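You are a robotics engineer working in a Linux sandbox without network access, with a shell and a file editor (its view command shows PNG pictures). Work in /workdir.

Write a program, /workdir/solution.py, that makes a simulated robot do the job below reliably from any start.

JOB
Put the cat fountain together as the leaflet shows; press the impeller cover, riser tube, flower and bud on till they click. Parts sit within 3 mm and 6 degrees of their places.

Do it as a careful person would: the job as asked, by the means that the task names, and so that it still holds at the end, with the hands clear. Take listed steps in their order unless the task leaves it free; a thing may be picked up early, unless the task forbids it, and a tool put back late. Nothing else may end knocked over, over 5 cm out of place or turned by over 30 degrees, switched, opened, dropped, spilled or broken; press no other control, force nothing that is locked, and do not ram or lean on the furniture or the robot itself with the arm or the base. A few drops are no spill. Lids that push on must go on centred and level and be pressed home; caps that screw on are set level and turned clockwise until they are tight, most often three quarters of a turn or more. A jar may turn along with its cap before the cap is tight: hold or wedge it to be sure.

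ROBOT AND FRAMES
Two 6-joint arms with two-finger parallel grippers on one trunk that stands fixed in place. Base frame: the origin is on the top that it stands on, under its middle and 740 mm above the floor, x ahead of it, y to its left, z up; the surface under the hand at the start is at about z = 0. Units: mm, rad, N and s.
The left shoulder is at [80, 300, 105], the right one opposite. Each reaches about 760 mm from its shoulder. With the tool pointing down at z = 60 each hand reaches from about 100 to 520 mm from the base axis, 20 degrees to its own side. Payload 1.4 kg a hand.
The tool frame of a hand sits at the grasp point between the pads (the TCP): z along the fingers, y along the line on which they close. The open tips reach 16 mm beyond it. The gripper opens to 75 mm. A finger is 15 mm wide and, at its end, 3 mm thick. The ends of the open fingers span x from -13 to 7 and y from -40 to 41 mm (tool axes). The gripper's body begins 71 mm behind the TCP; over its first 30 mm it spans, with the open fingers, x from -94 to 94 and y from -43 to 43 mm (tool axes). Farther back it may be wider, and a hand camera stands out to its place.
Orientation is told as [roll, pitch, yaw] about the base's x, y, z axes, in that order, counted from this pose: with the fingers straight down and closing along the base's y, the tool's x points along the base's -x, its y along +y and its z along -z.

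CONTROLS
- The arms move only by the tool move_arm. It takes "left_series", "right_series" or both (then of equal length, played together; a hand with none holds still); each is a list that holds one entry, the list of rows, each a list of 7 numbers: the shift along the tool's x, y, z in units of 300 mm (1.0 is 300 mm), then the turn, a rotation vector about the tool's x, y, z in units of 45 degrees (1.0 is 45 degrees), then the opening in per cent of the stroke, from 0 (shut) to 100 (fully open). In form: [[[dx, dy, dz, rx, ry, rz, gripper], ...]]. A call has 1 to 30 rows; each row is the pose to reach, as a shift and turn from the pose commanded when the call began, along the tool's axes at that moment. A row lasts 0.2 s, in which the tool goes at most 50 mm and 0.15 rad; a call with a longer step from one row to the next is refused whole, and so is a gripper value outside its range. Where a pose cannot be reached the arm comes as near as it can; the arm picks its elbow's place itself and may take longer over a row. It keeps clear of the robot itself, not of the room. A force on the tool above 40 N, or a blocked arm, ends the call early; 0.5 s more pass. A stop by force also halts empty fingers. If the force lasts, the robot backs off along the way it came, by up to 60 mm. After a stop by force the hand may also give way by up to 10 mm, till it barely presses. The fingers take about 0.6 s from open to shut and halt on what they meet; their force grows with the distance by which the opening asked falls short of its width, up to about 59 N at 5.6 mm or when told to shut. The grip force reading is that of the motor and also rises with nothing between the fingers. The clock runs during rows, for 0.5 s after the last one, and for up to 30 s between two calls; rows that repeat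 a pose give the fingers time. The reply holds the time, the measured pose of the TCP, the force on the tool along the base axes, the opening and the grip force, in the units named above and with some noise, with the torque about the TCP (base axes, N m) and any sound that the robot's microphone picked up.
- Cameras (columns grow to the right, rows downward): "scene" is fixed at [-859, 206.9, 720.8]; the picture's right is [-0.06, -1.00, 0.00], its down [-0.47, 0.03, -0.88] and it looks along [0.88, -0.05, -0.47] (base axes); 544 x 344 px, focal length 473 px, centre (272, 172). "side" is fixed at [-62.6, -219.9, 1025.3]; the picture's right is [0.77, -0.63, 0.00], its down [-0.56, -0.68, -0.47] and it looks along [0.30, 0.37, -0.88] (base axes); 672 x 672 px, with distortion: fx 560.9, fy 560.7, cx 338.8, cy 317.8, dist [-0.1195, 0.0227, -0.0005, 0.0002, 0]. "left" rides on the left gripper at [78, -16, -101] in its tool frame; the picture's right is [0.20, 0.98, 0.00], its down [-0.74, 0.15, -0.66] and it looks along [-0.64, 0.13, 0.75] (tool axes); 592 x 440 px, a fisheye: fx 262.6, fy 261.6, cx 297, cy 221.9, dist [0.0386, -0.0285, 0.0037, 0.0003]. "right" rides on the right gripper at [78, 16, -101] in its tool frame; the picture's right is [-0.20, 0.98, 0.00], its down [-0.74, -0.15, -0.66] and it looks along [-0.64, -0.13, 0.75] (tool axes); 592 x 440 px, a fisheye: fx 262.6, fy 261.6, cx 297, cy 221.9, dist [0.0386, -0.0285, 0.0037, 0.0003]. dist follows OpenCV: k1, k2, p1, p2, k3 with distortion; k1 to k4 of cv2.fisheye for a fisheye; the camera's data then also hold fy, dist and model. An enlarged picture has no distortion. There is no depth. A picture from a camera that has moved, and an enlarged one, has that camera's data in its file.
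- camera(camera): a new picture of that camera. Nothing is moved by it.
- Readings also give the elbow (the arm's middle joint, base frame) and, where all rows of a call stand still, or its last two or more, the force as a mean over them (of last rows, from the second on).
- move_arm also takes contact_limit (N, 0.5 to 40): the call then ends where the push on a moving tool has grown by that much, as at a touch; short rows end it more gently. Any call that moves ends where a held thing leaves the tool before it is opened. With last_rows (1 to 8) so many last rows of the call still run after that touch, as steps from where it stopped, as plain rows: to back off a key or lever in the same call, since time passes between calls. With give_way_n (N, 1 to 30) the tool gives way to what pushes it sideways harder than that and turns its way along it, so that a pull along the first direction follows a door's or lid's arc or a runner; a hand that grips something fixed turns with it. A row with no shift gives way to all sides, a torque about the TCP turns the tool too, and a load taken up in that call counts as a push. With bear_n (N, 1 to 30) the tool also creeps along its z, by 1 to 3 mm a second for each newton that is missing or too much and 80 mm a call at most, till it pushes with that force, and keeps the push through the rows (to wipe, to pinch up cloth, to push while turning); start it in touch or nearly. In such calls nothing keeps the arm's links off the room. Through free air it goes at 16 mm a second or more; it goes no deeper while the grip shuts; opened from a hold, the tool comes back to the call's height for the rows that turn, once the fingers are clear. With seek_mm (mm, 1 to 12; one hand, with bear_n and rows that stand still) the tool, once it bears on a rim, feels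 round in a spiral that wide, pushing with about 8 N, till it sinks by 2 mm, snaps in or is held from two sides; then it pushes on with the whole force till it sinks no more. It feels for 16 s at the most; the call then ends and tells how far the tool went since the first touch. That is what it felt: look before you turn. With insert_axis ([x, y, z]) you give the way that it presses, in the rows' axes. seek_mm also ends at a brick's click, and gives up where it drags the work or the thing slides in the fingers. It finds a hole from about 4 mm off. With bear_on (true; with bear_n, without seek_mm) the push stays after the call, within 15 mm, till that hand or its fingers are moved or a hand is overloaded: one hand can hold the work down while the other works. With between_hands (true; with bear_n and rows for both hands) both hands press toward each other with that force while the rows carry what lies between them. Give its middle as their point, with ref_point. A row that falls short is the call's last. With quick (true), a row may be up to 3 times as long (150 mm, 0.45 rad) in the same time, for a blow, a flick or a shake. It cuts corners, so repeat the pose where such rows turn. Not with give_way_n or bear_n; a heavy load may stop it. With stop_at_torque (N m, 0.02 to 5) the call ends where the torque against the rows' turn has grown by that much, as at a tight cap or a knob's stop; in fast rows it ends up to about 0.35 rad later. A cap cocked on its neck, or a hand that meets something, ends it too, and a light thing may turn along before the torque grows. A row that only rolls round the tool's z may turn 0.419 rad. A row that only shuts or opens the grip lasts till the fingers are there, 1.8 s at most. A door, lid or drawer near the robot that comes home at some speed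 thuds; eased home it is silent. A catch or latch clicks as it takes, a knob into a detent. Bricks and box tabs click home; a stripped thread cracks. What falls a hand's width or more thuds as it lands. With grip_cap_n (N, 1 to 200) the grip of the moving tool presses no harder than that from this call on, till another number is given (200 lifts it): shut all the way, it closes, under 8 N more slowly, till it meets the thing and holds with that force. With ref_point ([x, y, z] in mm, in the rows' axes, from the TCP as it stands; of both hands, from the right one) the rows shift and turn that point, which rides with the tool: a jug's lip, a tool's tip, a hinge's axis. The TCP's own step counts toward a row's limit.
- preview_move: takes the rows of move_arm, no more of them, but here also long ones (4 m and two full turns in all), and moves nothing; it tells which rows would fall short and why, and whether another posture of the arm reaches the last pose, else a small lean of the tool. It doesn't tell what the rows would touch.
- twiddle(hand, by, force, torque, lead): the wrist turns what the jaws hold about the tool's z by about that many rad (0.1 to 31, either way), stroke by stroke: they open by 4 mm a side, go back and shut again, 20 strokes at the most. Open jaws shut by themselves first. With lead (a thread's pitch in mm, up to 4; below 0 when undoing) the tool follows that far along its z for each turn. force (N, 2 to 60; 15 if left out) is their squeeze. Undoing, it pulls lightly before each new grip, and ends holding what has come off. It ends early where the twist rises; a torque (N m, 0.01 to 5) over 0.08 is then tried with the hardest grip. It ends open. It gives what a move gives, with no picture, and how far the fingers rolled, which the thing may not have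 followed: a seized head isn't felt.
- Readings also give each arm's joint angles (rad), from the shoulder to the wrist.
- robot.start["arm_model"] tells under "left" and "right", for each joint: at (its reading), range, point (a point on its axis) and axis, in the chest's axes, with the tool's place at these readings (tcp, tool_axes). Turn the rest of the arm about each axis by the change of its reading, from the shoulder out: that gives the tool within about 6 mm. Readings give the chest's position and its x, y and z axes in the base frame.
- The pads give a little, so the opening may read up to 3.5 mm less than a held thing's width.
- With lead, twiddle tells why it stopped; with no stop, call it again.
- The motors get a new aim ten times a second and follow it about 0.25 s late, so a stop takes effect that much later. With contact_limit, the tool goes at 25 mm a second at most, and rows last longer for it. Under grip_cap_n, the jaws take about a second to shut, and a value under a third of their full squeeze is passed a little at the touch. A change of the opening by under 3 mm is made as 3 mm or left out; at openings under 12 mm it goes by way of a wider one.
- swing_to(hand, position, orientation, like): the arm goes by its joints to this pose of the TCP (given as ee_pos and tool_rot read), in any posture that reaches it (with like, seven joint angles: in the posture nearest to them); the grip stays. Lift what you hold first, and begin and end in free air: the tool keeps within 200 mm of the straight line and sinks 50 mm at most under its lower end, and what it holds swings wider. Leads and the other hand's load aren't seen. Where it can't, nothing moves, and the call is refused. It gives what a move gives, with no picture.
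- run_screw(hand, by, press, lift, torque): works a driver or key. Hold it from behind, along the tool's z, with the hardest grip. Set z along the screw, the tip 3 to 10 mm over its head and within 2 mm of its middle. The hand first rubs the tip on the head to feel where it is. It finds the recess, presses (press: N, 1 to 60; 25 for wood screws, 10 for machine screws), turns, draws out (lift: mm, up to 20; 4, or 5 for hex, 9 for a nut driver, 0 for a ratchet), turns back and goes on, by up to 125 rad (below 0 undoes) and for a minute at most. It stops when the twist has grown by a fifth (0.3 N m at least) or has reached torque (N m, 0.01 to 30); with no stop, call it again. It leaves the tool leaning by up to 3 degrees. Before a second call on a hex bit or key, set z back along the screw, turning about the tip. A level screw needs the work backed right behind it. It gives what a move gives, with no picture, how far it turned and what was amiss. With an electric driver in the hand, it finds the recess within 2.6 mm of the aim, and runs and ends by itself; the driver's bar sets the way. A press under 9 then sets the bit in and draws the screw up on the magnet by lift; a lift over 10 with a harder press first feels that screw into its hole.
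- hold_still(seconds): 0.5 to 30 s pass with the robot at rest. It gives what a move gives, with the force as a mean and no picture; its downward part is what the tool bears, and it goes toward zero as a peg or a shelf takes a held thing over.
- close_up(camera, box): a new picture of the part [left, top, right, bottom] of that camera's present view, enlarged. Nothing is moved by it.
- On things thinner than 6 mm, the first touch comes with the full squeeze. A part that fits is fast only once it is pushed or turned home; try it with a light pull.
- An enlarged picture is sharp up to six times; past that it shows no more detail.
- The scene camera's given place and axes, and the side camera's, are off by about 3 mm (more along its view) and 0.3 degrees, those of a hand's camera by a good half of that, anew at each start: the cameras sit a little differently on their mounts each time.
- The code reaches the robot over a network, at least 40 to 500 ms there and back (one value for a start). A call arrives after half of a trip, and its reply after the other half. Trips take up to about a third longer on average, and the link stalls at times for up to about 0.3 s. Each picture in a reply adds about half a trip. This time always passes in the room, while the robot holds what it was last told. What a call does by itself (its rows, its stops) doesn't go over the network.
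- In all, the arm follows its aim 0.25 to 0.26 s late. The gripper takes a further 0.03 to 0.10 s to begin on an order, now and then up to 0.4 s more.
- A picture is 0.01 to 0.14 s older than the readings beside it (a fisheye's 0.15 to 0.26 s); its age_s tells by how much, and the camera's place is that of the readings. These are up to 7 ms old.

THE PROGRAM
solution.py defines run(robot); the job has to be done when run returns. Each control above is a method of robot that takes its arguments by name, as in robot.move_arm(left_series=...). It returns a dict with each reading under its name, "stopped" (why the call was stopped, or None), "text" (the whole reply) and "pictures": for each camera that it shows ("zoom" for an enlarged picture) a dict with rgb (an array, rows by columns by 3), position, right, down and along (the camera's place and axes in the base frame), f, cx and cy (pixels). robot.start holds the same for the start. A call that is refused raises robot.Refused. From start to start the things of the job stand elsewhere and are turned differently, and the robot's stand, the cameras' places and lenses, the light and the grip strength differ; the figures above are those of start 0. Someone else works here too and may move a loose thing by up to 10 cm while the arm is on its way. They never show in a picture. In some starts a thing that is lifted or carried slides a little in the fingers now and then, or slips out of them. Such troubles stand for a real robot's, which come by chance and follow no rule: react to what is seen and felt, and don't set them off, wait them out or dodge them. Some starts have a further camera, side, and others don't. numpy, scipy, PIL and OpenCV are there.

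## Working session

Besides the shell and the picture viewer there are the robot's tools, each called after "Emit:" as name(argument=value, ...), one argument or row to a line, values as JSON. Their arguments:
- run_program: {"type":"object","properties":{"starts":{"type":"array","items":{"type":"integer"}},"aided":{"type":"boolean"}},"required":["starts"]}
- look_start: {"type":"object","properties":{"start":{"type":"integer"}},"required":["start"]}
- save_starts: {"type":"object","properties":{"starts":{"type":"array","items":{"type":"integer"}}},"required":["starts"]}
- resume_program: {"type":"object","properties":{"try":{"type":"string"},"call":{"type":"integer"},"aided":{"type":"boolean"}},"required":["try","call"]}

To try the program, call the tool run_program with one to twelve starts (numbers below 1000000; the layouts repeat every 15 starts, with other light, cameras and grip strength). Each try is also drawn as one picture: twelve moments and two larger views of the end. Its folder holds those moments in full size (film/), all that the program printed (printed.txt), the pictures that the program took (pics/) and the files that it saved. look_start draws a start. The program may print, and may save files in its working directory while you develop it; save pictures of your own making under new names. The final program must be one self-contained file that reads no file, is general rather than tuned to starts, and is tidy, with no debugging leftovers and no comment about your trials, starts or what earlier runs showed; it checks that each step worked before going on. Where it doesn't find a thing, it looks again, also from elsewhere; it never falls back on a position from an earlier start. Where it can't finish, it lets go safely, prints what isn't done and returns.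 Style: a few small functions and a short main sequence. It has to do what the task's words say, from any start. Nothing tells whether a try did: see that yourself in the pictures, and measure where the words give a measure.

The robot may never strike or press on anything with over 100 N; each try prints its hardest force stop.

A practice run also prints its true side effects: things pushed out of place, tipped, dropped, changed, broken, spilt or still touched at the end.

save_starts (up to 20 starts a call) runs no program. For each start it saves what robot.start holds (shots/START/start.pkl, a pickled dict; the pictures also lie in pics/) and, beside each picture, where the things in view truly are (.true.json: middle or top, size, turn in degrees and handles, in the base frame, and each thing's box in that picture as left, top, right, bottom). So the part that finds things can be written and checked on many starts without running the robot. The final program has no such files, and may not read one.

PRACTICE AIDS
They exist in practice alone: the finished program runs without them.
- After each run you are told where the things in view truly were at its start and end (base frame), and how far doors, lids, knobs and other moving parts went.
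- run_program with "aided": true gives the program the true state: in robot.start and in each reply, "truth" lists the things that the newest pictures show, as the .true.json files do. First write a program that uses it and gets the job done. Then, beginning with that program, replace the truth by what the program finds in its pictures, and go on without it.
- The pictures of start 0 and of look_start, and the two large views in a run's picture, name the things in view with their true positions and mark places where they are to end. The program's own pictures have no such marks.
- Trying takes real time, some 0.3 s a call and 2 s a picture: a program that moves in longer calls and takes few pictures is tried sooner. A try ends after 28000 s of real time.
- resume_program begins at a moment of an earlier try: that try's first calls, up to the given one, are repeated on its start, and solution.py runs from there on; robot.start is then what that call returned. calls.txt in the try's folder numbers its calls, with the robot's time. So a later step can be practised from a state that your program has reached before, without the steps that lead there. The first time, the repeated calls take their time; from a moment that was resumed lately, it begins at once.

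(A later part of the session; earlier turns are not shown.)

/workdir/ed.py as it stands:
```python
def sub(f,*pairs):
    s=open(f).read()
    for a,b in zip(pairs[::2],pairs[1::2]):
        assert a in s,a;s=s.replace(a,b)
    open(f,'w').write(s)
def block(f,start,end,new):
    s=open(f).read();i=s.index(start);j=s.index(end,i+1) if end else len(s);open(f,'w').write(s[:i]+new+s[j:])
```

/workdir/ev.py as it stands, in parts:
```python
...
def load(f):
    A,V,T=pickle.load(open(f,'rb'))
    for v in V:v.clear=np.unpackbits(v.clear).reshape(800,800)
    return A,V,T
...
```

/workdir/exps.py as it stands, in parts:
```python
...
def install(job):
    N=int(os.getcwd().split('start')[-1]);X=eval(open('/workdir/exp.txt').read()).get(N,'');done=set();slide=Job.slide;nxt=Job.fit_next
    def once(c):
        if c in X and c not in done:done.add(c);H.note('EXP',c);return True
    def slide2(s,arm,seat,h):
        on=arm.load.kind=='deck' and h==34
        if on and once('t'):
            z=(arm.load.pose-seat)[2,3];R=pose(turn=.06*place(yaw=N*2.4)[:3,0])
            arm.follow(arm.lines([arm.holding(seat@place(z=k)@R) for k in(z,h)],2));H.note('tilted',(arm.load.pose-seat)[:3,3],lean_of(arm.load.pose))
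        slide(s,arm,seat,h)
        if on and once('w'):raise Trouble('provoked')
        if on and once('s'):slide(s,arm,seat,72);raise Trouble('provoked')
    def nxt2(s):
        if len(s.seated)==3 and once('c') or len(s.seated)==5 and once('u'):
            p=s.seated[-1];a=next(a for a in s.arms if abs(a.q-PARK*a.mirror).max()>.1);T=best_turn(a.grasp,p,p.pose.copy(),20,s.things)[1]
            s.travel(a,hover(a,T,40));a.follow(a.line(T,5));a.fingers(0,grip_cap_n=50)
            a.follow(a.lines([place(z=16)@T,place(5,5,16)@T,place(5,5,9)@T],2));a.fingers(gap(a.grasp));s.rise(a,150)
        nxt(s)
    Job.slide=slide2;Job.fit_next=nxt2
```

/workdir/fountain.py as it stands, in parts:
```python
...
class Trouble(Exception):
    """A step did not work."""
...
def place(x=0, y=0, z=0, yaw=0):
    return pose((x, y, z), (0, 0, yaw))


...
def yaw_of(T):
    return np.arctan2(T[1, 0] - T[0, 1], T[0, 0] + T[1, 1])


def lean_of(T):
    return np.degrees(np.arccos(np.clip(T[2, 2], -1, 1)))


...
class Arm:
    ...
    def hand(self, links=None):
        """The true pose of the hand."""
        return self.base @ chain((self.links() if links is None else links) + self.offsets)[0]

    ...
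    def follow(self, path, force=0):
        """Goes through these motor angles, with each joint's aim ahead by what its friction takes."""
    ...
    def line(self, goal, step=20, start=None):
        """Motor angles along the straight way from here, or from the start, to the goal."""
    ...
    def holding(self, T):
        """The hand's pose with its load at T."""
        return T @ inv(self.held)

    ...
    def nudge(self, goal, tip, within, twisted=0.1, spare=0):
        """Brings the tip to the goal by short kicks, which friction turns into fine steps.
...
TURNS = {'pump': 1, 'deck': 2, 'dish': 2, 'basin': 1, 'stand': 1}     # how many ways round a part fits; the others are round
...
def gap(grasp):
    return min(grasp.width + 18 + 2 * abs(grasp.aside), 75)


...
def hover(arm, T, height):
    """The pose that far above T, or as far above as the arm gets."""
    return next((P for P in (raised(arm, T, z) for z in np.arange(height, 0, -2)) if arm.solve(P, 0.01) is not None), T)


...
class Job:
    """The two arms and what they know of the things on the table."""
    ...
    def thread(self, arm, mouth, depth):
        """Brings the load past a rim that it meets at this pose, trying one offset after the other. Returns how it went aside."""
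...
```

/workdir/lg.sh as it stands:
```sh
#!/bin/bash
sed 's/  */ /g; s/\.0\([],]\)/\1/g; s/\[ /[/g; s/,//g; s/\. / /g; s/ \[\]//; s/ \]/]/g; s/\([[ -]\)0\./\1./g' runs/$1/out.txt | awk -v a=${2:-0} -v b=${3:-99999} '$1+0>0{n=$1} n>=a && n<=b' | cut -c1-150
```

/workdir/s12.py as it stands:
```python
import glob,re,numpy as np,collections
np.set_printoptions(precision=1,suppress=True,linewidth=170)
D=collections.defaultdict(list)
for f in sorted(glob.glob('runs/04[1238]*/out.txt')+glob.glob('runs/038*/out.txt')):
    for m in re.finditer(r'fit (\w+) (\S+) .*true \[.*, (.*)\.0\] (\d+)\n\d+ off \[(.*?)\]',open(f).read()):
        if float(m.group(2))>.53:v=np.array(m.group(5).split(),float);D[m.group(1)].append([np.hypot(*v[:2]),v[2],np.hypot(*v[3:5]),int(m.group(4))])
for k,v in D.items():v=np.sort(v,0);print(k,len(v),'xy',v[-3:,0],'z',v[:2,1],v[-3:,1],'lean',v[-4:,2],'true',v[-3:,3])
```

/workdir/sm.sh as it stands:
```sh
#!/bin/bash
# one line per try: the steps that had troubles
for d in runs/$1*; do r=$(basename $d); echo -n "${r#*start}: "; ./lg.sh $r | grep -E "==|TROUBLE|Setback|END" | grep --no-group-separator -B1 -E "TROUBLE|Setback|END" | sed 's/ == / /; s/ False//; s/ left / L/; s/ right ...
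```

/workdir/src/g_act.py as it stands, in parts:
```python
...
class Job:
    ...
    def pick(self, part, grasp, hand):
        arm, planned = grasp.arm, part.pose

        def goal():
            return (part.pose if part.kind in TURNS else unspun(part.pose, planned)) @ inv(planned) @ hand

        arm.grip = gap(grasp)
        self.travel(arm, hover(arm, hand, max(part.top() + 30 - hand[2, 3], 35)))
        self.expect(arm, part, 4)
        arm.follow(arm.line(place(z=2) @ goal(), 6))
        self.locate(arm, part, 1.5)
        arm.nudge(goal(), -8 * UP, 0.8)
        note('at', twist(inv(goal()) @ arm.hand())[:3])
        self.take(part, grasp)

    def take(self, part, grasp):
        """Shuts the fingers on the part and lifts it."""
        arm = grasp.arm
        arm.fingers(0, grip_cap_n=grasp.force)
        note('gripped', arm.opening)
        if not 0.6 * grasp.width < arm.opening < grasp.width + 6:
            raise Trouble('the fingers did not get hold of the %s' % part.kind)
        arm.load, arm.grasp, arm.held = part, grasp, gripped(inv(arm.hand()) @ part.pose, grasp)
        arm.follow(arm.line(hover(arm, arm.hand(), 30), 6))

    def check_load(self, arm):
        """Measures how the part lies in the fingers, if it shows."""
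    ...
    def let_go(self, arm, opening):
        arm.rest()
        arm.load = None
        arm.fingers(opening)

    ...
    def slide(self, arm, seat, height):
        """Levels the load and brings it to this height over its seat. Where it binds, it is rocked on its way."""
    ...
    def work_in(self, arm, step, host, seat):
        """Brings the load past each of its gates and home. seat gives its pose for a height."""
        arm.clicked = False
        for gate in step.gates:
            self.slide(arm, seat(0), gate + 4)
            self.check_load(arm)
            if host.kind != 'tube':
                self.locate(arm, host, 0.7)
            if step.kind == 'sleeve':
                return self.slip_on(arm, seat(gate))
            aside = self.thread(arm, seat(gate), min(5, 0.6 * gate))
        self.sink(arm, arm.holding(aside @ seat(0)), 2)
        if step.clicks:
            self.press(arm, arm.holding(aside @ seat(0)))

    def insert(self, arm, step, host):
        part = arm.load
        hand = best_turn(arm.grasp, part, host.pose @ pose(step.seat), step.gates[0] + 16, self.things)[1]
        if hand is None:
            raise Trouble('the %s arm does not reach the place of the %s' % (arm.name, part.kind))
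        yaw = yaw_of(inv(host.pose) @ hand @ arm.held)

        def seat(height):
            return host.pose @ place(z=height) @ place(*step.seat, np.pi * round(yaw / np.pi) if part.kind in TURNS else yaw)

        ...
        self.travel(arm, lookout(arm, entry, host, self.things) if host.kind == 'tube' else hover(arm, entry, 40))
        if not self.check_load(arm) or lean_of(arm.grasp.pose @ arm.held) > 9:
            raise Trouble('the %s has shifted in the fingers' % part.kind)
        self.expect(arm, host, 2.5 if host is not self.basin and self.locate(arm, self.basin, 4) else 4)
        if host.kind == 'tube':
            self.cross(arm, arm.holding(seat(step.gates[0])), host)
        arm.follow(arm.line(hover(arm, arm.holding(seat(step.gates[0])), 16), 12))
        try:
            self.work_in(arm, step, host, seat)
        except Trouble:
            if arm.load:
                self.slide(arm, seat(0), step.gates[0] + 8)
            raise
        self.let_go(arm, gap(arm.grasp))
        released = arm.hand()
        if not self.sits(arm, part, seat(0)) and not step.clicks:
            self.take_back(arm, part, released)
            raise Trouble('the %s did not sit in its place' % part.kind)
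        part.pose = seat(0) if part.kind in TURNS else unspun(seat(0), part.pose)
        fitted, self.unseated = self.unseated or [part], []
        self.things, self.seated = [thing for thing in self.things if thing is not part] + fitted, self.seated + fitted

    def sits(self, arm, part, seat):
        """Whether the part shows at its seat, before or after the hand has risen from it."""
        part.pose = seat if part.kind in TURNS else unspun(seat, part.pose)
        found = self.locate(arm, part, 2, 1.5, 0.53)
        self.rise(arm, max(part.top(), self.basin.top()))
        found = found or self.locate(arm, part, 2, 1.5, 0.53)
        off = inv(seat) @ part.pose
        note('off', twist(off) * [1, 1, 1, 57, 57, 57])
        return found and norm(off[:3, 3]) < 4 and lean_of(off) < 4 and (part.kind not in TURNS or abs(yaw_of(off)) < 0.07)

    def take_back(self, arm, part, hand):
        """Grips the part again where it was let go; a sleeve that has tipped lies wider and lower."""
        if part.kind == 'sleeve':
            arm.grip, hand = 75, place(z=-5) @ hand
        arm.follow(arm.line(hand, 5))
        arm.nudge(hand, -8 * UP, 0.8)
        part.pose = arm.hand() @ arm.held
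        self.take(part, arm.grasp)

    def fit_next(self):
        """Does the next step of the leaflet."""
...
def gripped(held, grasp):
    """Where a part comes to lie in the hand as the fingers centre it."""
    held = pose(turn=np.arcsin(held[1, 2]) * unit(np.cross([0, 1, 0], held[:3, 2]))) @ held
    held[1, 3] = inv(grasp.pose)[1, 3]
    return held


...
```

```bash
cd /workdir; cat ev4.log | grep -v "\[\]" | head; wc -l ev4.log; kill 14003 14195; ./lg.sh 048_start130 | awk '/== dish/{p=1} p' | head -90; python s12.py
```

```text
044_start130 67 [('re-bud', 1, 86)]
044_start121 98 [('re-bud', 2, 92)]
42 ev4.log
702 == dish left 12.0 False
706 fit dish .83 moved [1.9 -2.1 1.3 .1 .1 .1] err [-.5 2 .7] true [216 29 13] 0
708 fit dish .84 moved [-.2 -.4 -0 .3 .1 0] err [-0 2.2 .7] true [216 29 13] 0
711 at [.8 -.7 .5]
712 gripped 29.2
718 fit dish .68 moved [-.7 .4 .4 1.4 -.3 7.1] err [-.4 .9 .6] true [378 283 167] 1
718 fit dish .81 moved [-.5 -.2 .6 .2 -.2 7.5] err [-.7 1 .9] true [378 283 167] 1
718 held [.6 .3 .5 1.3 .1 7.4]
719 fit basin .74 moved [1.1 .1 1.5 -.2 .3 -0] err [-2.8 2.1 19.9] true [394 152 48] 0
720 fit tube .82 moved [.6 .2 -0 0 0 0] err [-1.5 1.3 2] true [393 153 85] 0
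723 slide 0 52.93 [-.4 1.4 39.8] .21
724 fit dish .84 moved [-.1 .2 0 0 0 -0] err [-.6 .5 1.3] true [392 155 143] 0
724 fit dish .84 moved [-.1 .2 0 -0 0 -0] err [-.6 .5 1.3] true [392 155 143] 0
724 held [.2 -.2 0 0 -0 -0]
729 dip [0 .] 0 [.2 .1 -2.3] .36 [-2.6 1.2 -2]
730 sink [.4 .6 -11.2] [9 -2.5 1.8] 
731 slide 0 24.8 [1.2 .2 10.4] .19
732 fit dish .85 moved [.2 -.1 -.2 0 -0 -0] err [-.5 .5 1.6] true [393 154 113] 0
732 fit dish .85 moved [.2 -.1 -.2 0 -0 0] err [-.5 .5 1.6] true [393 154 113] 0
732 held [-.2 .1 -.2 -0 0 -0]
736 dip [0 .] 0 [-.3 -.3 -1.7] .57 [-6.5 3.1 -3.1]
737 dip [0 .] 5 [0 1.2 -2.8] .54 [-3.3 1 -.7]
738 sink [-0 .2 -1.5] [7.9 -4.5 5.4] 
739 dip [0 .] 9 [.2 .4 -3.2] .39 [-7.8 1.9 -2.2]
740 sink [-0 -.1 -3.5] [3.1 -4.5 8.2] 
741 fit dish .85 moved [-0 -.3 .3 -.7 -.4 -0] err [-.5 1.4 -.8] true [392 153 108] 1
741 fit dish .85 moved [-0 -.3 .3 -.7 -.4 -0] err [-.4 1.4 -.8] true [392 153 108] 1
741 held [.3 0 .2 .5 .6 -.1]
763 dip [0 .] 0 [1.2 .1 -3.1] .64 [-3.8 1.3 -1.9]
764 sink [-.3 -.7 -1.3] [6.1 -4.2 3.9] 
765 dip [0 .] 5 [1.8 .5 -3.4] .96 [-7.4 2.6 -2.5]
766 sink [.4 -.4 -2.8] [-.2 -2 5.4] 
767 dip [0 .] 9 [2.5 1.3 -3.7] 1.22 [-1.6 -.1 1.1]
768 fit dish .84 moved [-0 0 -0 -.1 .1 -0] err [-1.1 1.4 -.2] true [395 154 107] 1
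768 fit dish .84 moved [-0 0 -0 -.1 .1 -0] err [-1.1 1.4 -.2] true [395 154 107] 1
768 held [0 -.1 -0 .1 -0 -0]
769 sink [.9 -.3 2.4] [-.6 -3.5 8.1] 
770 sink [1.2 -.2 2.3] [-.2 -2.3 8] 
773 fit dish .83 moved [-2.7 1.3 2.1 -.3 1.9 -.1] err [-.8 .5 .6] true [395 154 106] 2
774 off [-2.7 1.3 2.1 -.3 1.9 -.1]
774 == flower left 40.0 [432 396.]
778 fit flower .68 moved [1.2 .9 -.4 .1 -.5 -.3] err [2.3 .4 -1.2] true [677 432 15] 0
780 fit flower .67 moved [-2.3 .1 -3.3 -.1 -.1 .1] err [.2 .5 -4.5] true [677 432 15] 0
Setback: the left hand is held up by something
844 found flower [681 433.6 12.9 .3]
844 == flower left 46.0 [432 396.]
848 fit flower .65 moved [-1.1 -.5 1 -.2 -.3 .1] err [1.9 1.2 -1.1] true [678 432 15] 0
850 fit flower .68 moved [-1.1 -.3 -1.6 -.2 -.2 -.2] err [.8 .9 -2.8] true [678 432 15] 0
865 at [2.7 1 1.3]
866 gripped 10.4
871 fit flower .63 moved [.1 .5 -.4 -.1 -.3 .5] err [-0 1.1 -.5] true [429 395 39] 1
871 fit flower .63 moved [.1 .6 -.4 -0 -.3 .7] err [-0 1.1 -.5] true [429 395 39] 1
871 held [-.5 .5 -.1 .4 -.3 .3]
873 sink [.6 .9 -1] [-.4 .9 4.8] 
874 sink [2.2 1.2 -1.2] [-.7 .7 6] 
877 == flower left 12.0 False
881 fit flower .8 moved [-.4 1.2 -1.8 0 .2 1] err [-.7 1.1 -2.3] true [435 397 15] 0
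883 fit flower .75 moved [-.3 -.2 .2 -0 .2 -.1] err [-.9 .9 -2.1] true [435 397 15] 0
908 at [-2.2 -1.4 3.1]
909 gripped 10.4
914 fit flower .79 moved [1.6 0 .6 -0 .1 .7] err [.5 1.4 -.3] true [379 124 176] 0
914 fit flower .79 moved [1.6 0 .6 -0 .1 .8] err [.5 1.4 -.2] true [379 124 176] 0
914 held [1.7 .4 .3 .1 0 .7]
915 fit basin .62 moved [3.3 -1.7 -1.9 .2 .1 -0] err [1.4 2.6 18] true [394 152 48] 0
916 fit tube .94 moved [-1.5 .6 -.7 -0 -0 -0] err [-.3 1.3 -.6] true [394 153 85] 0
919 slide 0 27.63 [-.8 .5 16.8] .32
920 fit flower .77 moved [0 -0 -.3 0 .1 .4] err [-.1 1.6 .4] true [393 153 150] 1
920 fit flower .77 moved [.1 -0 -.3 0 .1 .4] err [-0 1.6 .4] true [393 153 150] 1
920 held [0 -0 -.3 0 .1 .4]
931 dip [0 .] 0 [.4 -.1 -.9] .31 [-5 2.6 .2]
932 dip [0 .] 5 [.2 -.2 -1.1] .52 [-3.7 2.5 -.1]
933 dip [0 .] 9 [.7 -.1 -1.1] .7 [-5.4 2.3 .3]
934 fit flower .78 moved [.7 -.3 .6 -.6 -1.5 2.2] err [.8 1.7 -1.1] true [394 152 147] 1
934 fit flower .78 moved [.7 -.3 .6 -.6 -1.5 2.3] err [.8 1.7 -1.1] true [394 152 147] 1
934 held [-.2 -.2 .5 .2 -1.6 2.2]
939 dip [0 .] 0 [.3 -0 -5.4] .51 [-5.6 2.4 -2.4]
940 sink [-.1 .9 2.5] [7.3 -3.1 6.3] 
941 sink [-.7 .8 2.2] [6.7 -2.4 8] 
942 press 14 [0 .5 -.3 -.2 .6 .1] [-5.5 2.5 10.1] 
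943 press 21 [-1.3 -.2 -2 -.1 -.4 0] [2.1 -.1 20.8] True
946 fit flower .73 moved [-0 .1 .6 -.4 .2 .3] err [-.2 1.4 -.5] true [394 153 135] 0
947 off [-0 .1 .6 -.4 .2 .4]
960 == bud left 10.0 False
965 fit bud .84 moved [-2 1.8 1.6 0 -.1 0] err [-2.5 1.1 4.2] true [48 -75 9] 0
967 fit bud .86 moved [-.4 .3 -.3 0 -.1 -0] err [-3 1.5 3.9] true [48 -75 9] 0
971 at [-.2 .4 -.3]
972 gripped 21.5
978 fit bud .9 moved [.1 .6 -.7 -.1 -.6 .1] err [2.6 -1.1 1.4] true [392 155 192] 1
978 fit bud .9 moved [.2 .6 -.8 -.2 -.7 .3] err [2.6 -1.1 1.4] true [392 155 192] 1
978 held [-.1 .6 -.8 0 -.6 .1]
pump 55 xy [1.4 1.5 1.6] z [0.8 0.9] [2.1 2.2 2.3] lean [0.4 0.5 0.8 0.9] true [0. 0. 0.]
impeller 51 xy [2.1 2.2 2.6] z [-1.1 -0.9] [0.3 0.4 0.4] lean [0.5 0.5 0.6 0.7] true [0. 0. 0.]
cover 51 xy [1.4 1.5 1.7] z [-0.2 -0.1] [1.1 1.2 1.2] lean [0.4 0.4 0.5 0.5] true [0. 0. 0.]
sleeve 49 xy [1.3 1.4 1.4] z [-1.5 -1.3] [-0.4 -0.3 -0.2] lean [0.6 0.6 0.7 0.7] true [0. 0. 0.]
tube 48 xy [1.6 1.6 2.2] z [-1.8 -1.5] [-0.   0.2  0.5] lean [0.9 1.3 1.7 1.8] true [0. 0. 0.]
deck 48 xy [1.5 1.6 1.7] z [0. 0.] [2.2 2.6 2.7] lean [0.4 0.4 0.5 1.6] true [0. 0. 0.]
filter 92 xy [1.6 1.6 1.7] z [-1.6 -1.5] [0.3 0.5 0.5] lean [0.7 0.7 0.8 0.8] true [0. 0. 0.]
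dish 46 xy [2.3 2.5 3. ] z [-0.4 -0.3] [2.1 2.1 2.5] lean [0.5 0.5 1.3 1.9] true [0. 0. 2.]
flower 46 xy [1.3 1.5 2.1] z [0.2 0.2] [1.2 1.2 1.4] lean [0.7 0.7 0.7 0.9] true [0. 0. 0.]
bud 41 xy [1.3 1.6 2.4] z [-1.5 -1.2] [1.6 1.6 1.8] lean [1.8 1.9 2.  2.1] true [0. 0. 0.]
```

```bash
cd /workdir; cat sol_dev.py; ./sm.sh 048; ls runs | tail -30; df -h . | tail -1
```

```text
import sys
sys.path.insert(0,'/workdir')
from fountain import *
import harness as H, traceback
def run(robot):
    robot,job=H.begin(robot,open('/workdir/ck.txt').read().strip())
    job=job or Job(robot);most,tries=map(int,open('/workdir/upto.txt').read().split())
    import exps;exps.install(job)
    def nxt():H.save(job);job.fit_next()
    def back():
        if job.table is not None:H.save(job)
        job.retreat()
    afresh=back,job.survey,job.unload,nxt
    while len(job.seated)<most:
        if not (job.table is not None and attempt(robot,nxt) or any(attempt(robot,*afresh) for _ in range(tries))):break
    else:
        if most==11:attempt(robot,job.unload,job.retreat)
    print('END',len(job.seated))
100: 399 deck L12;!! tube is not where it was;453 pump L6;!! pump binds;610 deck L12;!! deck slipped out of fingers;1055 bud L10;END 11;
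101: 181 sleeve L12;!! cover is not where it was;749 bud R24;END 11;
105: 48 drag flower LNone;!! flower is not where it was;393 deck L6;!! tube is not where it was;1168 bud L12;END 11;
107: 137 cover L12;!! cover is not where it was;355 deck L6;!! provoked;777 bud L12;END 11;
121: 192 sleeve L18;!! sleeve did not sit in its place;1031 bud L20;END 11;
122: 188 sleeve L12;!! cover is not where it was;702 bud L12;END 11;
127: 152 cover R;!! cover is not where it was;680 bud R12;END 11;
130: 401 deck L12;!! provoked;774 flower L40>;!! Lhand is held up by something;960 bud L10;END 11;
044_start122
044_start123
044_start124
044_start125
044_start126
044_start127
044_start130
044_start131
044_start134
044_start143
047_start100
047_start101
047_start103
047_start105
047_start107
047_start108
047_start109
047_start111
047_start117
047_start122
047_start125
047_start130
048_start100
048_start101
048_start105
048_start107
048_start121
048_start122
048_start127
048_start130
/dev/vda        252G   19G   63G  23% /
```

```bash
cd /workdir; cp -r src src_048; cat > /tmp/e1.py <<'EOF'
from ed import *
g='src/g_act.py'
sub(g,'''        self.take(part, grasp)

    def take(self, part, grasp):
        """Shuts the fingers on the part and lifts it."""
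''','''        self.take(part, grasp)
        arm.follow(arm.line(hover(arm, arm.hand(), 30), 6))

    def take(self, part, grasp):
        """Shuts the fingers on the part."""
''',
'''gripped(inv(arm.hand()) @ part.pose, grasp)
        arm.follow(arm.line(hover(arm, arm.hand(), 30), 6))
''','''gripped(inv(arm.hand()) @ part.pose, grasp)
''',
'''        """Brings the load past each of its gates and home. seat gives its pose for a height."""
        arm.clicked = False
        for gate in step.gates:
''','''        """Brings the load past the gates that are still ahead of it, and home. seat gives its pose for a height."""
        arm.clicked = False
        for gate in [gate for gate in step.gates if gate < (arm.load.pose - seat(0))[2, 3] + 12] or step.gates[-1:]:
''',
'''        try:
            self.work_in(arm, step, host, seat)
        except Trouble:
            if arm.load:
                self.slide(arm, seat(0), step.gates[0] + 8)
            raise
        self.let_go(arm, gap(arm.grasp))
        released = arm.hand()
        if not self.sits(arm, part, seat(0)) and not step.clicks:
            self.take_back(arm, part, released)
            raise Trouble('the %s did not sit in its place' % part.kind)
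''','''        try:
            self.leave_seated(arm, step, host, seat)
        except Trouble:
            if arm.load:
                self.slide(arm, seat(0), step.gates[0] + 8)
            raise
''',
'''    def insert(self, arm, step, host):
''','''    def leave_seated(self, arm, step, host, seat):
        """Works the load in and lets it go. If it does not sit well, it is gripped again."""
        part = arm.load
        for _ in range(1 if part.kind == 'sleeve' else 3):
            self.work_in(arm, step, host, seat)
            self.let_go(arm, gap(arm.grasp))
            released = arm.hand()
            if self.sits(arm, part, seat(0)) or step.clicks:
                return
            self.take_back(arm, part, released)
        raise Trouble('the %s does not sit in its place' % part.kind)

    def insert(self, arm, step, host):
''',
'''        return found and norm(off[:3, 3]) < 4 and lean_of(off) < 4 and (part.kind not in TURNS or abs(yaw_of(off)) < 0.07)
''','''        straight = lean_of(off) < min(130 / part.radius, 4) and (part.kind not in TURNS or abs(yaw_of(off)) < 0.07)
        return found and straight and norm(off[:3, 3]) < 4
''',
'''        self.take(part, arm.grasp)
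''','''        self.take(part, arm.grasp)
        self.check_load(arm)
''')
EOF
PYTHONPATH=. python /tmp/e1.py; ./build.sh; cat ds.py; python ds.py 048; python ds.py 043
```

```text
# dips needed per insertion
import sys,re,glob,collections
R=collections.defaultdict(list)
for f in sorted(sum((glob.glob(f'runs/{p}*/out.txt') for p in sys.argv[1:]),[])):
    n=0;kind=None;pr=''
    for l in list(open(f))+['== end']:
        m=re.search(r'== (\w+)',l)
        if m:
            if n:R[kind].append('%d%s%s'%(n,pr,'(%s)'%f.split('start')[1][:-8] if n>6 else ''))
            kind=m[1];n=0;pr=''
        n+=' dip ' in l
        m=re.search(r'press (\d+)',l)
        if m:pr={'14':'','21':"'",'27':'"','32':'!'}[m[1]]
for k,v in R.items():print(k,*v)
pump 1 1 1 1 1 4 1 1 1 1 1 2
impeller 1 1 1 1 1 2 1 1
cover 2' 3' 2' 2' 2 2 2 2'
tube 1 1' 1 1' 1 1' 1' 1
deck 3 5 5 1 3 33(121) 3 3 1 3
filter 1 1 1 1 1 1 1 1 1 1 2 1 1 1 1 1
dish 2 37(101) 2 14(107) 2 5 2 7(130)
flower 1' 2' 1' 1' 3' 2' 1' 4'
bud 1 3 1 2 1 1 1 1
pump 4 39(106) 36(106) 1 1 1 1 1 1 1 2
impeller 1 1 2 1 1 1 1 1 1 1
cover 2 2 2 2 4' 2' 4' 3' 2' 4'
tube 1' 1' 1' 1' 1 1' 1' 1 1' 1'
deck 2 17(106) 12(107) 2 2 5 2 2 4 2
filter 1 1 1 1 1 1 1 1 1 1 1 1 1 1 1 1 1 1 1 1
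dish 2 3 2 2 4 8(115) 2 2 3 2
flower 6' 1' 2' 1' 1' 1' 8'(117) 1' 2' 3'
bud 1 1 2 1 1 1 3 1 2 1
```

```bash
cd /workdir; ./lg.sh 048_start101 | awk '/== dish/{p=1} /== flower/{p=0} p' | grep -v -E "sink|held" | uniq -w 12 | cut -c1-130 | head -70; cat tt.py
```

```text
556 == dish right 18.0 False
561 fit dish .67 moved [1.4 -.7 -.6 .2 0 -1] err [1.4 .5 1.1] true [259 -157 13] 0
563 fit dish .65 moved [.3 -.1 -.2 .1 -0 .1] err [1.5 .8 .9] true [259 -157 13] 0
567 at [-.1 -.5 -0]
568 gripped 30.1
574 fit dish .71 moved [.4 .4 .1 .6 -0 7] err [1.6 -.1 2.7] true [118 139 147] 3
575 fit basin .7 moved [-4.6 -.3 -.1 .1 .4 0] err [3 -1 17.8] true [272 82 48] 0
576 fit tube .8 moved [.2 -1.2 .6 -0 .1 -0] err [3.8 -1.2 .6] true [272 83 85] 0
579 slide 0 51.77 [-.4 -.1 39] .26
580 fit dish .68 moved [-.2 -.5 .3 -.2 0 0] err [1.6 -.9 2.4] true [274 83 140] 0
583 dip [0 .] 0 [-.4 -.1 1.1] .13 [-6.3 -11.5 -4.4]
584 dip [0 .] 5 [-1.1 .7 -1.8] .52 [-.9 -1.8 1.3]
586 dip [0 .] 9 [-.9 .7 -2] .95 [-4.6 -7.5 -2.7]
588 fit dish .68 moved [.1 .3 -0 .2 -.1 0] err [1 -1.1 1] true [274 83 136] 1
594 dip [0 .] 0 [.2 .5 1] .2 [-6 -9.8 -5.8]
595 dip [0 .] 5 [-.1 .5 .9] .15 [-3.5 -4.8 -.7]
596 dip [0 .] 9 [-.5 1 1.1] .22 [-3.7 -5.1 -.8]
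597 fit dish .68 moved [-0 -.1 -0 -.1 .1 -0] err [1.3 -.3 1.1] true [274 83 139] 0
607 dip [.1 -1.2] 0 [-.7 .3 1] .15 [-5.7 -8.9 -4.6]
608 dip [.1 -1.2] 5 [-.8 .4 1] .18 [-1.7 -3 -.1]
609 dip [.1 -1.2] 9 [-.8 1 -1.8] .36 [-.8 -2.7 .4]
611 fit dish .67 moved [-.1 -.2 -.1 -.1 -0 .1] err [2.4 -1.1 1.8] true [273 84 136] 1
616 dip [.9 1.2] 0 [-.8 -.7 -2] .13 [-1.7 -3.6 -.3]
617 dip [.9 1.2] 5 [-.7 -.7 -2.3] .18 [-4.6 -9.7 -4]
618 dip [.9 1.2] 9 [-1.2 -.3 -2.3] .32 [-3 -2.9 .2]
619 fit dish .65 moved [.1 .2 .2 .3 -.1 -.1] err [1.6 -.6 1] true [273 82 136] 0
624 dip [-1.7 -.3] 0 [2.3 .9 1.2] .58 [-6.3 -10.7 -4.3]
625 dip [-1.7 -.3] 5 [2.2 1 1.2] .52 [-6.2 -9.6 -4]
626 dip [-1.7 -.3] 9 [1 1.2 1] .22 [-4.6 -7.6 -2.4]
627 fit dish .62 moved [-0 -1.4 -.8 -.2 .2 .1] err [1.8 .4 .3] true [275 84 139] 0
632 dip [1.6 -1] 0 [-1.7 1 -1.1] .33 [-1.1 -1.4 -.3]
633 dip [1.6 -1] 5 [-2.1 1.3 -2.9] .64 [-4.3 -8.7 -4.3]
635 dip [1.6 -1] 9 [-1.5 1.3 -2.7] .67 [-4.6 -7 -2.8]
637 fit dish .68 moved [-0 1.3 .7 -0 -.2 -.1] err [.7 -.4 .7] true [273 82 136] 1
642 dip [-.5 2] 0 [.9 -1 .9] .68 [-5.2 -11.3 -5.3]
643 dip [-.5 2] 5 [.7 -.9 1.1] .59 [-5.6 -9.6 -4.4]
644 dip [-.5 2] 9 [-.5 -0 .8] .2 [-5.4 -8.9 -3.7]
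645 fit dish .68 moved [.1 .3 .1 .2 0 0] err [1.1 -1.4 1] true [274 83 139] 0
650 dip [-1 -2.] 0 [.6 1.2 1] .32 [-5.2 -7.8 -4.2]
651 dip [-1 -2.] 5 [.4 1.3 1] .23 [-5.2 -9.8 -4.3]
652 dip [-1 -2.] 9 [-.9 2.3 1] .28 [-4.3 -7.8 -2.6]
653 fit dish .66 moved [.1 -0 .1 .1 -0 0] err [.8 -.9 1.1] true [274 85 139] 0
659 dip [2.3 .8] 0 [-2.7 -1.4 -1.6] .61 [-2.2 -1.2 -.4]
661 dip [2.3 .8] 5 [-3.2 -1.1 -1.9] .52 [-4.3 -6.7 -1.8]
663 dip [2.3 .8] 9 [-3.7 -.4 -2.3] .71 [-4.9 -7.4 -2.7]
664 fit dish .67 moved [-.1 -.2 -.1 -.1 0 -0] err [1.2 -.6 1.8] true [271 82 135] 1
670 dip [-2.4 1] 0 [2.7 -.3 1.2] 1.09 [-3 -5.3 -2.5]
671 dip [-2.4 1] 5 [1.7 .1 1] .77 [-5.8 -9 -3.4]
672 dip [-2.4 1] 9 [2 1.4 .9] .71 [-5.2 -6.3 -1.7]
673 fit dish .68 moved [.1 .2 .1 .1 -.1 0] err [1.5 -1 1.1] true [276 84 139] 1
679 dip [1.1 -2.4] 0 [-1.8 2 -1.9] .38 [-4.5 -7.4 -4.3]
681 dip [1.1 -2.4] 5 [-1.9 2.2 -1.8] .61 [-3.1 -4.9 -1.4]
683 dip [1.1 -2.4] 9 [-1.5 1.8 -1.7] .51 [-4.7 -8.6 -2.1]
684 fit dish .69 moved [-.3 -.1 -.3 -.1 .1 -0] err [1.6 -.4 1.1] true [273 84 136] 1
692 dip [.8 2.7] 0 [-.2 -1.7 .8] .6 [-7 -11.9 -5.1]
693 dip [.8 2.7] 5 [-.8 -1.5 .8] .41 [-3.4 -7.1 -1.9]
694 dip [.8 2.7] 9 [-1.6 -1.7 -4.6] 1.11 [-3 -5.4 -3.8]
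696 slide 0 21.49 [-1.1 -1.1 11] .37
697 fit dish .67 moved [.2 -.2 .2 -0 0 -0] err [1.5 -0 2.3] true [273 81 112] 1
706 dip [0 .] 0 [-.9 -.6 -3.4] .42 [-3.5 -4.4 -2.1]
712 fit dish .67 moved [1.2 0 1.6 -.2 0 -.1] err [1.6 -.2 1.7] true [273 82 103] 0
713 off [1.2 0 1.6 -.2 -.1 -.1]
# truth changes over a run: tt.py RUN a b kinds...
import sys,dev,glob,numpy as np
last={};L=dev.load(sys.argv[1]);a,b=map(int,sys.argv[2:4])
first=min(int(f.split('ck')[-1][:-4]) for f in glob.glob(f'runs/{sys.argv[1]}/ck*.pkl')) if L[0][2]['time_s']>0 else 0
for k,(n,kw,r) in enumerate(L,first):
    o=[]
    if isinstance(r,str):print(k,n,'REFUSED',r);continue
    x=[l for l in r.get('text','').split('\n') if l and not l.startswith(('left_','right_','chest','time','left joints','right joints'))]
    if n in('move_arm','swing_to') and x:o+=x
    for t in r.get('truth') or []:
        m=dev.NAMES[t['name']];s='%s %d %d %d y%d t%d'%(m,*t['centre'],t['yaw'],t['tilt'])
        if m in sys.argv[4:] and s not in last.get(m,[])[-1-(m=='filter'):]:o.append(s);last[m]=last.get(m,[])+[s]
    if o and a<=k<=b:print(k,*o,end=' | ')
print()
```

```bash
cd /workdir; cat > /tmp/e2.py <<'EOF'
from ed import *
sub('exps.py',"    Job.slide=slide2;","""    thread=Job.thread
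    def thread2(s,arm,mouth,depth):
        k=arm.load.kind;last=depth<5
        if last and once({'pump':'P','deck':'D','filter':'F','dish':'H'}.get(k,'?')):
            aside=place(*(3.2*place(yaw=N*2.4+len(done))[:2,0]));arm.nudge(arm.holding(aside@mouth),arm.held[:3,3],.3,.006,3);return aside
        return thread(s,arm,mouth,depth)
    Job.thread=thread2;Job.slide=slide2;""")
EOF
PYTHONPATH=. python /tmp/e2.py; echo "{160:'PFH',161:'PFH',162:'DFH',163:'PH',166:'FH',167:'PDH'}" > exp.txt; cp sol_dev.py solution.py
```

```text
(no output)
```

Emit:
run_program(
  starts=[160,161,162,163,166,167],
  aided=true,
)

```text
start 160: the program ran to its end; ended at 1358 s after 922 calls; force stops 0; side effects: none; picture: runs/049_start160/film.png
truly, at the start (base frame, mm): fountain basin middle [394.0, 152.0, 48.0], turned 36.0 degrees; fountain pump middle [587.0, 516.0, 22.0], turned 19.0 degrees; pump impeller middle [476.0, -51.0, 14.0], turned -90.0 degrees; sponge sleeve middle [719.0, 282.0, 12.0], turned 148.0 degrees; filter deck middle [454.0, 403.0, 11.0], turned -64.0 degrees; carbon filter middle [137.0, -77.0, 8.0], turned 152.0 degrees; carbon filter middle [199.0, -146.0, 8.0], turned -84.0 degrees; drinking dish middle [216.0, 29.0, 13.0], turned -49.0 degrees; impeller cover middle [596.0, 272.0, 11.0], turned 107.0 degrees; riser tube middle [314.0, -87.0, 53.0], turned -136.0 degrees; flower spout middle [818.0, 459.0, 15.0], turned 116.0 degrees; flower bud middle [48.0, -75.0, 9.0], turned -84.0 degrees; drying stand middle [337.0, -64.0, 12.0], turned -136.0 degrees; leaflet middle [747.0, 53.0, 133.0], turned -135.0 degrees
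truly, at the end (base frame, mm): fountain basin middle [394.0, 152.0, 48.0], turned 36.0 degrees; fountain pump middle [376.0, 140.0, 30.0], turned 36.0 degrees; pump impeller middle [364.0, 131.0, 41.0], turned -84.0 degrees; sponge sleeve middle [363.0, 131.0, 50.0], turned 178.0 degrees; filter deck middle [392.0, 152.0, 77.0], turned -144.0 degrees; carbon filter middle [435.0, 184.0, 78.0], turned -98.0 degrees; carbon filter middle [349.0, 119.0, 78.0], turned -64.0 degrees; drinking dish middle [393.0, 152.0, 103.0], turned 37.0 degrees; impeller cover middle [364.0, 131.0, 49.0], turned 27.0 degrees; riser tube middle [393.0, 152.0, 85.0], turned -94.0 degrees; flower spout middle [393.0, 152.0, 135.0], turned 78.0 degrees; flower bud middle [393.0, 152.0, 151.0], turned 151.0 degrees; drying stand middle [338.0, -65.0, 12.0], turned -135.0 degrees

start 161: the program ran to its end; ended at 1275 s after 762 calls; force stops 0; side effects: none; picture: runs/049_start161/film.png
truly, at the start (base frame, mm): fountain basin middle [272.0, 82.0, 48.0], turned 179.0 degrees; fountain pump middle [428.0, 240.0, 22.0], turned -107.0 degrees; pump impeller middle [487.0, -265.0, 14.0], turned -75.0 degrees; sponge sleeve middle [192.0, 523.0, 12.0], turned 99.0 degrees; filter deck middle [244.0, 308.0, 11.0], turned 28.0 degrees; carbon filter middle [487.0, 57.0, 8.0], turned 153.0 degrees; carbon filter middle [523.0, -128.0, 8.0], turned -50.0 degrees; drinking dish middle [259.0, -157.0, 13.0], turned -108.0 degrees; impeller cover middle [460.0, 367.0, 11.0], turned 124.0 degrees; riser tube middle [423.0, -133.0, 53.0], turned -91.0 degrees; flower spout middle [459.0, 490.0, 15.0], turned -113.0 degrees; flower bud middle [472.0, -334.0, 9.0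], turned -21.0 degrees; drying stand middle [424.0, -101.0, 12.0], turned -91.0 degrees; leaflet middle [631.0, 330.0, 133.0], turned -97.0 degrees
truly, at the end (base frame, mm): fountain basin middle [272.0, 82.0, 48.0], turned 179.0 degrees; fountain pump middle [293.0, 82.0, 30.0], turned -180.0 degrees; sponge sleeve middle [308.0, 83.0, 50.0], turned 47.0 degrees; filter deck middle [272.0, 81.0, 77.0], turned -1.0 degrees; carbon filter middle [325.0, 81.0, 78.0], turned -148.0 degrees; carbon filter middle [217.0, 82.0, 78.0], turned -66.0 degrees; drinking dish middle [271.0, 81.0, 103.0], turned -1.0 degrees; impeller cover middle [308.0, 82.0, 49.0], turned 122.0 degrees; riser tube middle [272.0, 82.0, 85.0], turned -49.0 degrees; flower spout middle [272.0, 82.0, 135.0], turned 172.0 degrees; flower bud middle [272.0, 82.0, 151.0], turned 37.0 degrees; drying stand middle [424.0, -101.0, 12.0], turned -91.0 degrees; leaflet middle [631.0, 330.0, 133.0], turned -97.0 degrees

start 162: the program ran to its end; ended at 1132 s after 782 calls; force stops 0; side effects: none; picture: runs/049_start162/film.png
truly, at the start (base frame, mm): fountain basin middle [245.0, 77.0, 48.0], turned -82.0 degrees; fountain pump middle [402.0, 139.0, 22.0], turned -170.0 degrees; pump impeller middle [410.0, -300.0, 14.0], turned -119.0 degrees; sponge sleeve middle [500.0, 409.0, 12.0], turned -25.0 degrees; filter deck middle [228.0, 346.0, 11.0], turned -82.0 degrees; carbon filter middle [422.0, -440.0, 8.0], turned 4.0 degrees; carbon filter middle [505.0, -228.0, 8.0], turned 75.0 degrees; drinking dish middle [245.0, -156.0, 13.0], turned -101.0 degrees; impeller cover middle [458.0, 522.0, 11.0], turned 170.0 degrees; riser tube middle [384.0,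 -177.0, 53.0], turned -109.0 degrees; flower spout middle [432.0, 318.0, 15.0], turned -74.0 degrees; flower bud middle [138.0, -364.0, 9.0], turned -7.0 degrees; drying stand middle [395.0, -147.0, 12.0], turned -109.0 degrees; leaflet middle [600.0, 40.0, 133.0], turned -99.0 degrees
truly, at the end (base frame, mm): fountain basin middle [245.0, 77.0, 48.0], turned -82.0 degrees; fountain pump middle [242.0, 98.0, 30.0], turned -82.0 degrees; pump impeller middle [239.0, 113.0, 41.0], turned -114.0 degrees; sponge sleeve middle [239.0, 113.0, 50.0], turned -37.0 degrees; filter deck middle [245.0, 77.0, 77.0], turned -83.0 degrees; carbon filter middle [252.0, 24.0, 78.0], turned 131.0 degrees; carbon filter middle [239.0, 129.0, 78.0], turned 96.0 degrees; drinking dish middle [244.0, 77.0, 103.0], turned -82.0 degrees; impeller cover middle [239.0, 113.0, 49.0], turned 127.0 degrees; riser tube middle [245.0, 77.0, 85.0], turned -55.0 degrees; flower spout middle [245.0, 77.0, 135.0], turned -134.0 degrees; flower bud middle [245.0, 77.0, 151.0], turned 0.0 degrees; drying stand middle [396.0, -147.0, 12.0], turned -108.0 degrees

start 163: the program ran to its end; ended at 1389 s after 1017 calls; force stops 0; side effects: none; picture: runs/049_start163/film.png
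truly, at the start (base frame, mm): fountain basin middle [218.0, 212.0, 48.0], turned 179.0 degrees; fountain pump middle [375.0, 491.0, 22.0], turned 77.0 degrees; pump impeller middle [389.0, 328.0, 14.0], turned 160.0 degrees; sponge sleeve middle [391.0, 609.0, 12.0], turned 39.0 degrees; filter deck middle [189.0, 493.0, 11.0], turned 129.0 degrees; carbon filter middle [648.0, 14.0, 8.0], turned -148.0 degrees; carbon filter middle [600.0, -70.0, 8.0], turned -162.0 degrees; drinking dish middle [182.0, -1.0, 13.0], turned -85.0 degrees; impeller cover middle [419.0, 681.0, 11.0], turned -148.0 degrees; riser tube middle [369.0, 48.0, 53.0], turned -98.0 degrees; flower spout middle [287.0, 698.0, 15.0], turned 23.0 degrees; flower bud middle [425.0, -92.0, 9.0], turned -74.0 degrees; leaflet middle [608.0, 352.0, 133.0], turned -85.0 degrees; drying stand middle [374.0, 80.0, 12.0], turned -98.0 degrees
truly, at the end (base frame, mm): fountain basin middle [218.0, 212.0, 48.0], turned 179.0 degrees; fountain pump middle [239.0, 213.0, 30.0], turned 179.0 degrees; sponge sleeve middle [253.0, 212.0, 50.0], turned -8.0 degrees; filter deck middle [217.0, 213.0, 77.0], turned -2.0 degrees; carbon filter middle [270.0, 211.0, 78.0], turned -75.0 degrees; carbon filter middle [162.0, 216.0, 78.0], turned -12.0 degrees; drinking dish middle [218.0, 213.0, 103.0], turned -2.0 degrees; impeller cover middle [254.0, 212.0, 49.0], turned 162.0 degrees; riser tube middle [218.0, 213.0, 85.0], turned -25.0 degrees; flower spout middle [218.0, 213.0, 135.0], turned -71.0 degrees; flower bud middle [218.0, 213.0, 151.0], turned -3.0 degrees; leaflet middle [608.0, 352.0, 133.0], turned -85.0 degrees; drying stand middle [375.0, 79.0, 12.0], turned -97.0 degrees

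start 166: the program ran to its end; ended at 1514 s after 896 calls; force stops 0; side effects: none; picture: runs/049_start166/film.png
truly, at the start (base frame, mm): fountain basin middle [314.0, 285.0, 48.0], turned 146.0 degrees; fountain pump middle [552.0, 226.0, 22.0], turned 173.0 degrees; pump impeller middle [87.0, -39.0, 14.0], turned -170.0 degrees; sponge sleeve middle [565.0, 337.0, 12.0], turned -45.0 degrees; filter deck middle [582.0, 535.0, 11.0], turned -145.0 degrees; carbon filter middle [323.0, -210.0, 8.0], turned 81.0 degrees; carbon filter middle [169.0, -203.0, 8.0], turned 122.0 degrees; drinking dish middle [194.0, 95.0, 13.0], turned -146.0 degrees; impeller cover middle [672.0, 436.0, 11.0], turned 4.0 degrees; riser tube middle [347.0, 36.0, 53.0], turned -137.0 degrees; flower spout middle [667.0, 331.0, 15.0], turned 114.0 degrees; flower bud middle [46.0, -127.0, 9.0], turned -147.0 degrees; drying stand middle [370.0, 58.0, 12.0], turned -137.0 degrees; leaflet middle [616.0, 40.0, 133.0], turned -132.0 degrees
truly, at the end (base frame, mm): fountain basin middle [314.0, 285.0, 48.0], turned 146.0 degrees; fountain pump middle [331.0, 273.0, 30.0], turned 146.0 degrees; pump impeller middle [343.0, 264.0, 41.0], turned -125.0 degrees; sponge sleeve middle [343.0, 264.0, 50.0], turned -62.0 degrees; filter deck middle [313.0, 283.0, 77.0], turned 146.0 degrees; carbon filter middle [357.0, 253.0, 78.0], turned 108.0 degrees; carbon filter middle [267.0, 314.0, 78.0], turned 176.0 degrees; drinking dish middle [314.0, 283.0, 103.0], turned -34.0 degrees; riser tube middle [313.0, 285.0, 85.0], turned -36.0 degrees; flower spout middle [313.0, 285.0, 135.0], turned 77.0 degrees; flower bud middle [313.0, 285.0, 151.0], turned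 86.0 degrees; drying stand middle [371.0, 57.0, 12.0], turned -136.0 degrees

start 167: the program ran to its end; ended at 1138 s after 764 calls; force stops 0; side effects: none; picture: runs/049_start167/film.png
truly, at the start (base frame, mm): fountain basin middle [306.0, 280.0, 48.0], turned 172.0 degrees; fountain pump middle [395.0, 437.0, 22.0], turned -47.0 degrees; pump impeller middle [578.0, -160.0, 14.0], turned 124.0 degrees; sponge sleeve middle [200.0, 621.0, 12.0], turned -177.0 degrees; filter deck middle [246.0, 467.0, 11.0], turned -180.0 degrees; carbon filter middle [295.0, -135.0, 8.0], turned 170.0 degrees; carbon filter middle [330.0, -239.0, 8.0], turned 143.0 degrees; drinking dish middle [208.0, 28.0, 13.0], turned -68.0 degrees; impeller cover middle [316.0, 573.0, 11.0], turned -91.0 degrees; riser tube middle [494.0, 13.0, 53.0], turned -58.0 degrees; flower spout middle [412.0, 748.0, 15.0], turned 9.0 degrees; flower bud middle [500.0, -91.0, 9.0], turned 78.0 degrees; leaflet middle [601.0, 358.0, 133.0], turned -87.0 degrees; drying stand middle [477.0, 40.0, 12.0], turned -58.0 degrees
truly, at the end (base frame, mm): fountain basin middle [306.0, 280.0, 48.0], turned 172.0 degrees; fountain pump middle [327.0, 277.0, 30.0], turned 171.0 degrees; pump impeller middle [341.0, 275.0, 41.0], turned -69.0 degrees; sponge sleeve middle [341.0, 275.0, 50.0], turned 125.0 degrees; filter deck middle [305.0, 281.0, 77.0], turned 171.0 degrees; carbon filter middle [358.0, 273.0, 78.0], turned -139.0 degrees; carbon filter middle [251.0, 289.0, 78.0], turned -151.0 degrees; drinking dish middle [306.0, 280.0, 103.0], turned -8.0 degrees; riser tube middle [306.0, 280.0, 85.0], turned -35.0 degrees; flower spout middle [306.0, 280.0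, 135.0], turned -47.0 degrees; flower bud middle [306.0, 280.0, 151.0], turned 144.0 degrees; leaflet middle [601.0, 358.0, 133.0], turned -87.0 degrees
```

```bash
cd /workdir; ./sm.sh 049; for r in runs/049*; do ./lg.sh $(basename $r) | grep -E "EXP|off|TROUBLE|Setback" | grep -A2 EXP | grep -v '^--' | tr '\n' ';'; echo; done
```

```text
160: 884 bud L10;END 11;
161: 48 pump L12;!! pump is not where it was;724 bud R24;END 11;
162: 48 pump L6>;!! pump slipped out of fingers;741 bud R30;END 11;
163: 462 filter R40>;!! filter is not where it was;731 dish L12;!! dish slipped out of fingers;979 bud L12;END 11;
166: 389 filter L18;!! fingers did not get hold of filter;856 bud L20;END 11;
167: 726 bud L12;END 11;
154 EXP P;171 off [-0 -0 0 0 -0 -.];221 off [.8 -.6 -.2 -.4 0 -.5];623 EXP F;633 off [-.3 -.4 -.5 -.1 .3 .2];711 off [.4 .8 -1.1 .2 .1 0];742 EXP H;757 off [2.2 .4 3.9 -.3 -1.6 .2];778 off [.7 -.5 1.9 -0 -.2 .2];
117 EXP P;124 off [2 3.6 9.6 -0 .2 -.3];147 off [.5 -1.3 1 -.2 .2 -.1];454 EXP F;467 off [0 .4 -.6 -.1 .4 .1];505 off [.8 .9 -.5 .4 -.3 .3];617 EXP H;648 off [-2.7 -.8 4.8 .1 2.1 .1];688 off [.7 -.7 1.2 -.1 .2 .2];
461 EXP D;483 off [.6 -2.2 1.2 -.2 0 -.2];505 EXP F;513 off [1.5 -1.2 -.7 -.1 .3 .1];561 off [.2 -.6 -.9 -.1 -.3 .1];637 EXP H;669 off [2 1.2 .8 0 -.1 .4];718 off [.1 -.5 .6 .3 -.2 1.1];
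106 EXP P;116 off [2.3 -.1 5.2 -.1 -6 -.3];142 off [1.1 -.4 1.1 -.1 .2 .1];841 EXP H;858 off [1.1 -.2 2.2 -1.2 -1.3 -.7];879 off [-1 .7 .2 .1 .2 -.5];
416 EXP F;426 off [0 0 -0 0 -0 .4];Setback: the fingers did not get hold of the filter;666 EXP H;675 off [-1.2 1.8 3.2 2.4 .1 -0];704 off [-2.1 .2 .6 -0 .1 -.3];
72 EXP P;83 off [-5.2 .5 5.7 -.2 6.6 -.1];126 off [1.8 .1 1 .2 -.2 .4];389 EXP D;413 off [1.7 1.6 1.2 -.1 -0 -.1];530 off [-.8 .6 -.4 .2 .4 .1];603 EXP H;618 off [.2 -1.9 3.7 -1.4 .4 -0];641 off [.2 -0 1.6 0 .2 0];
```

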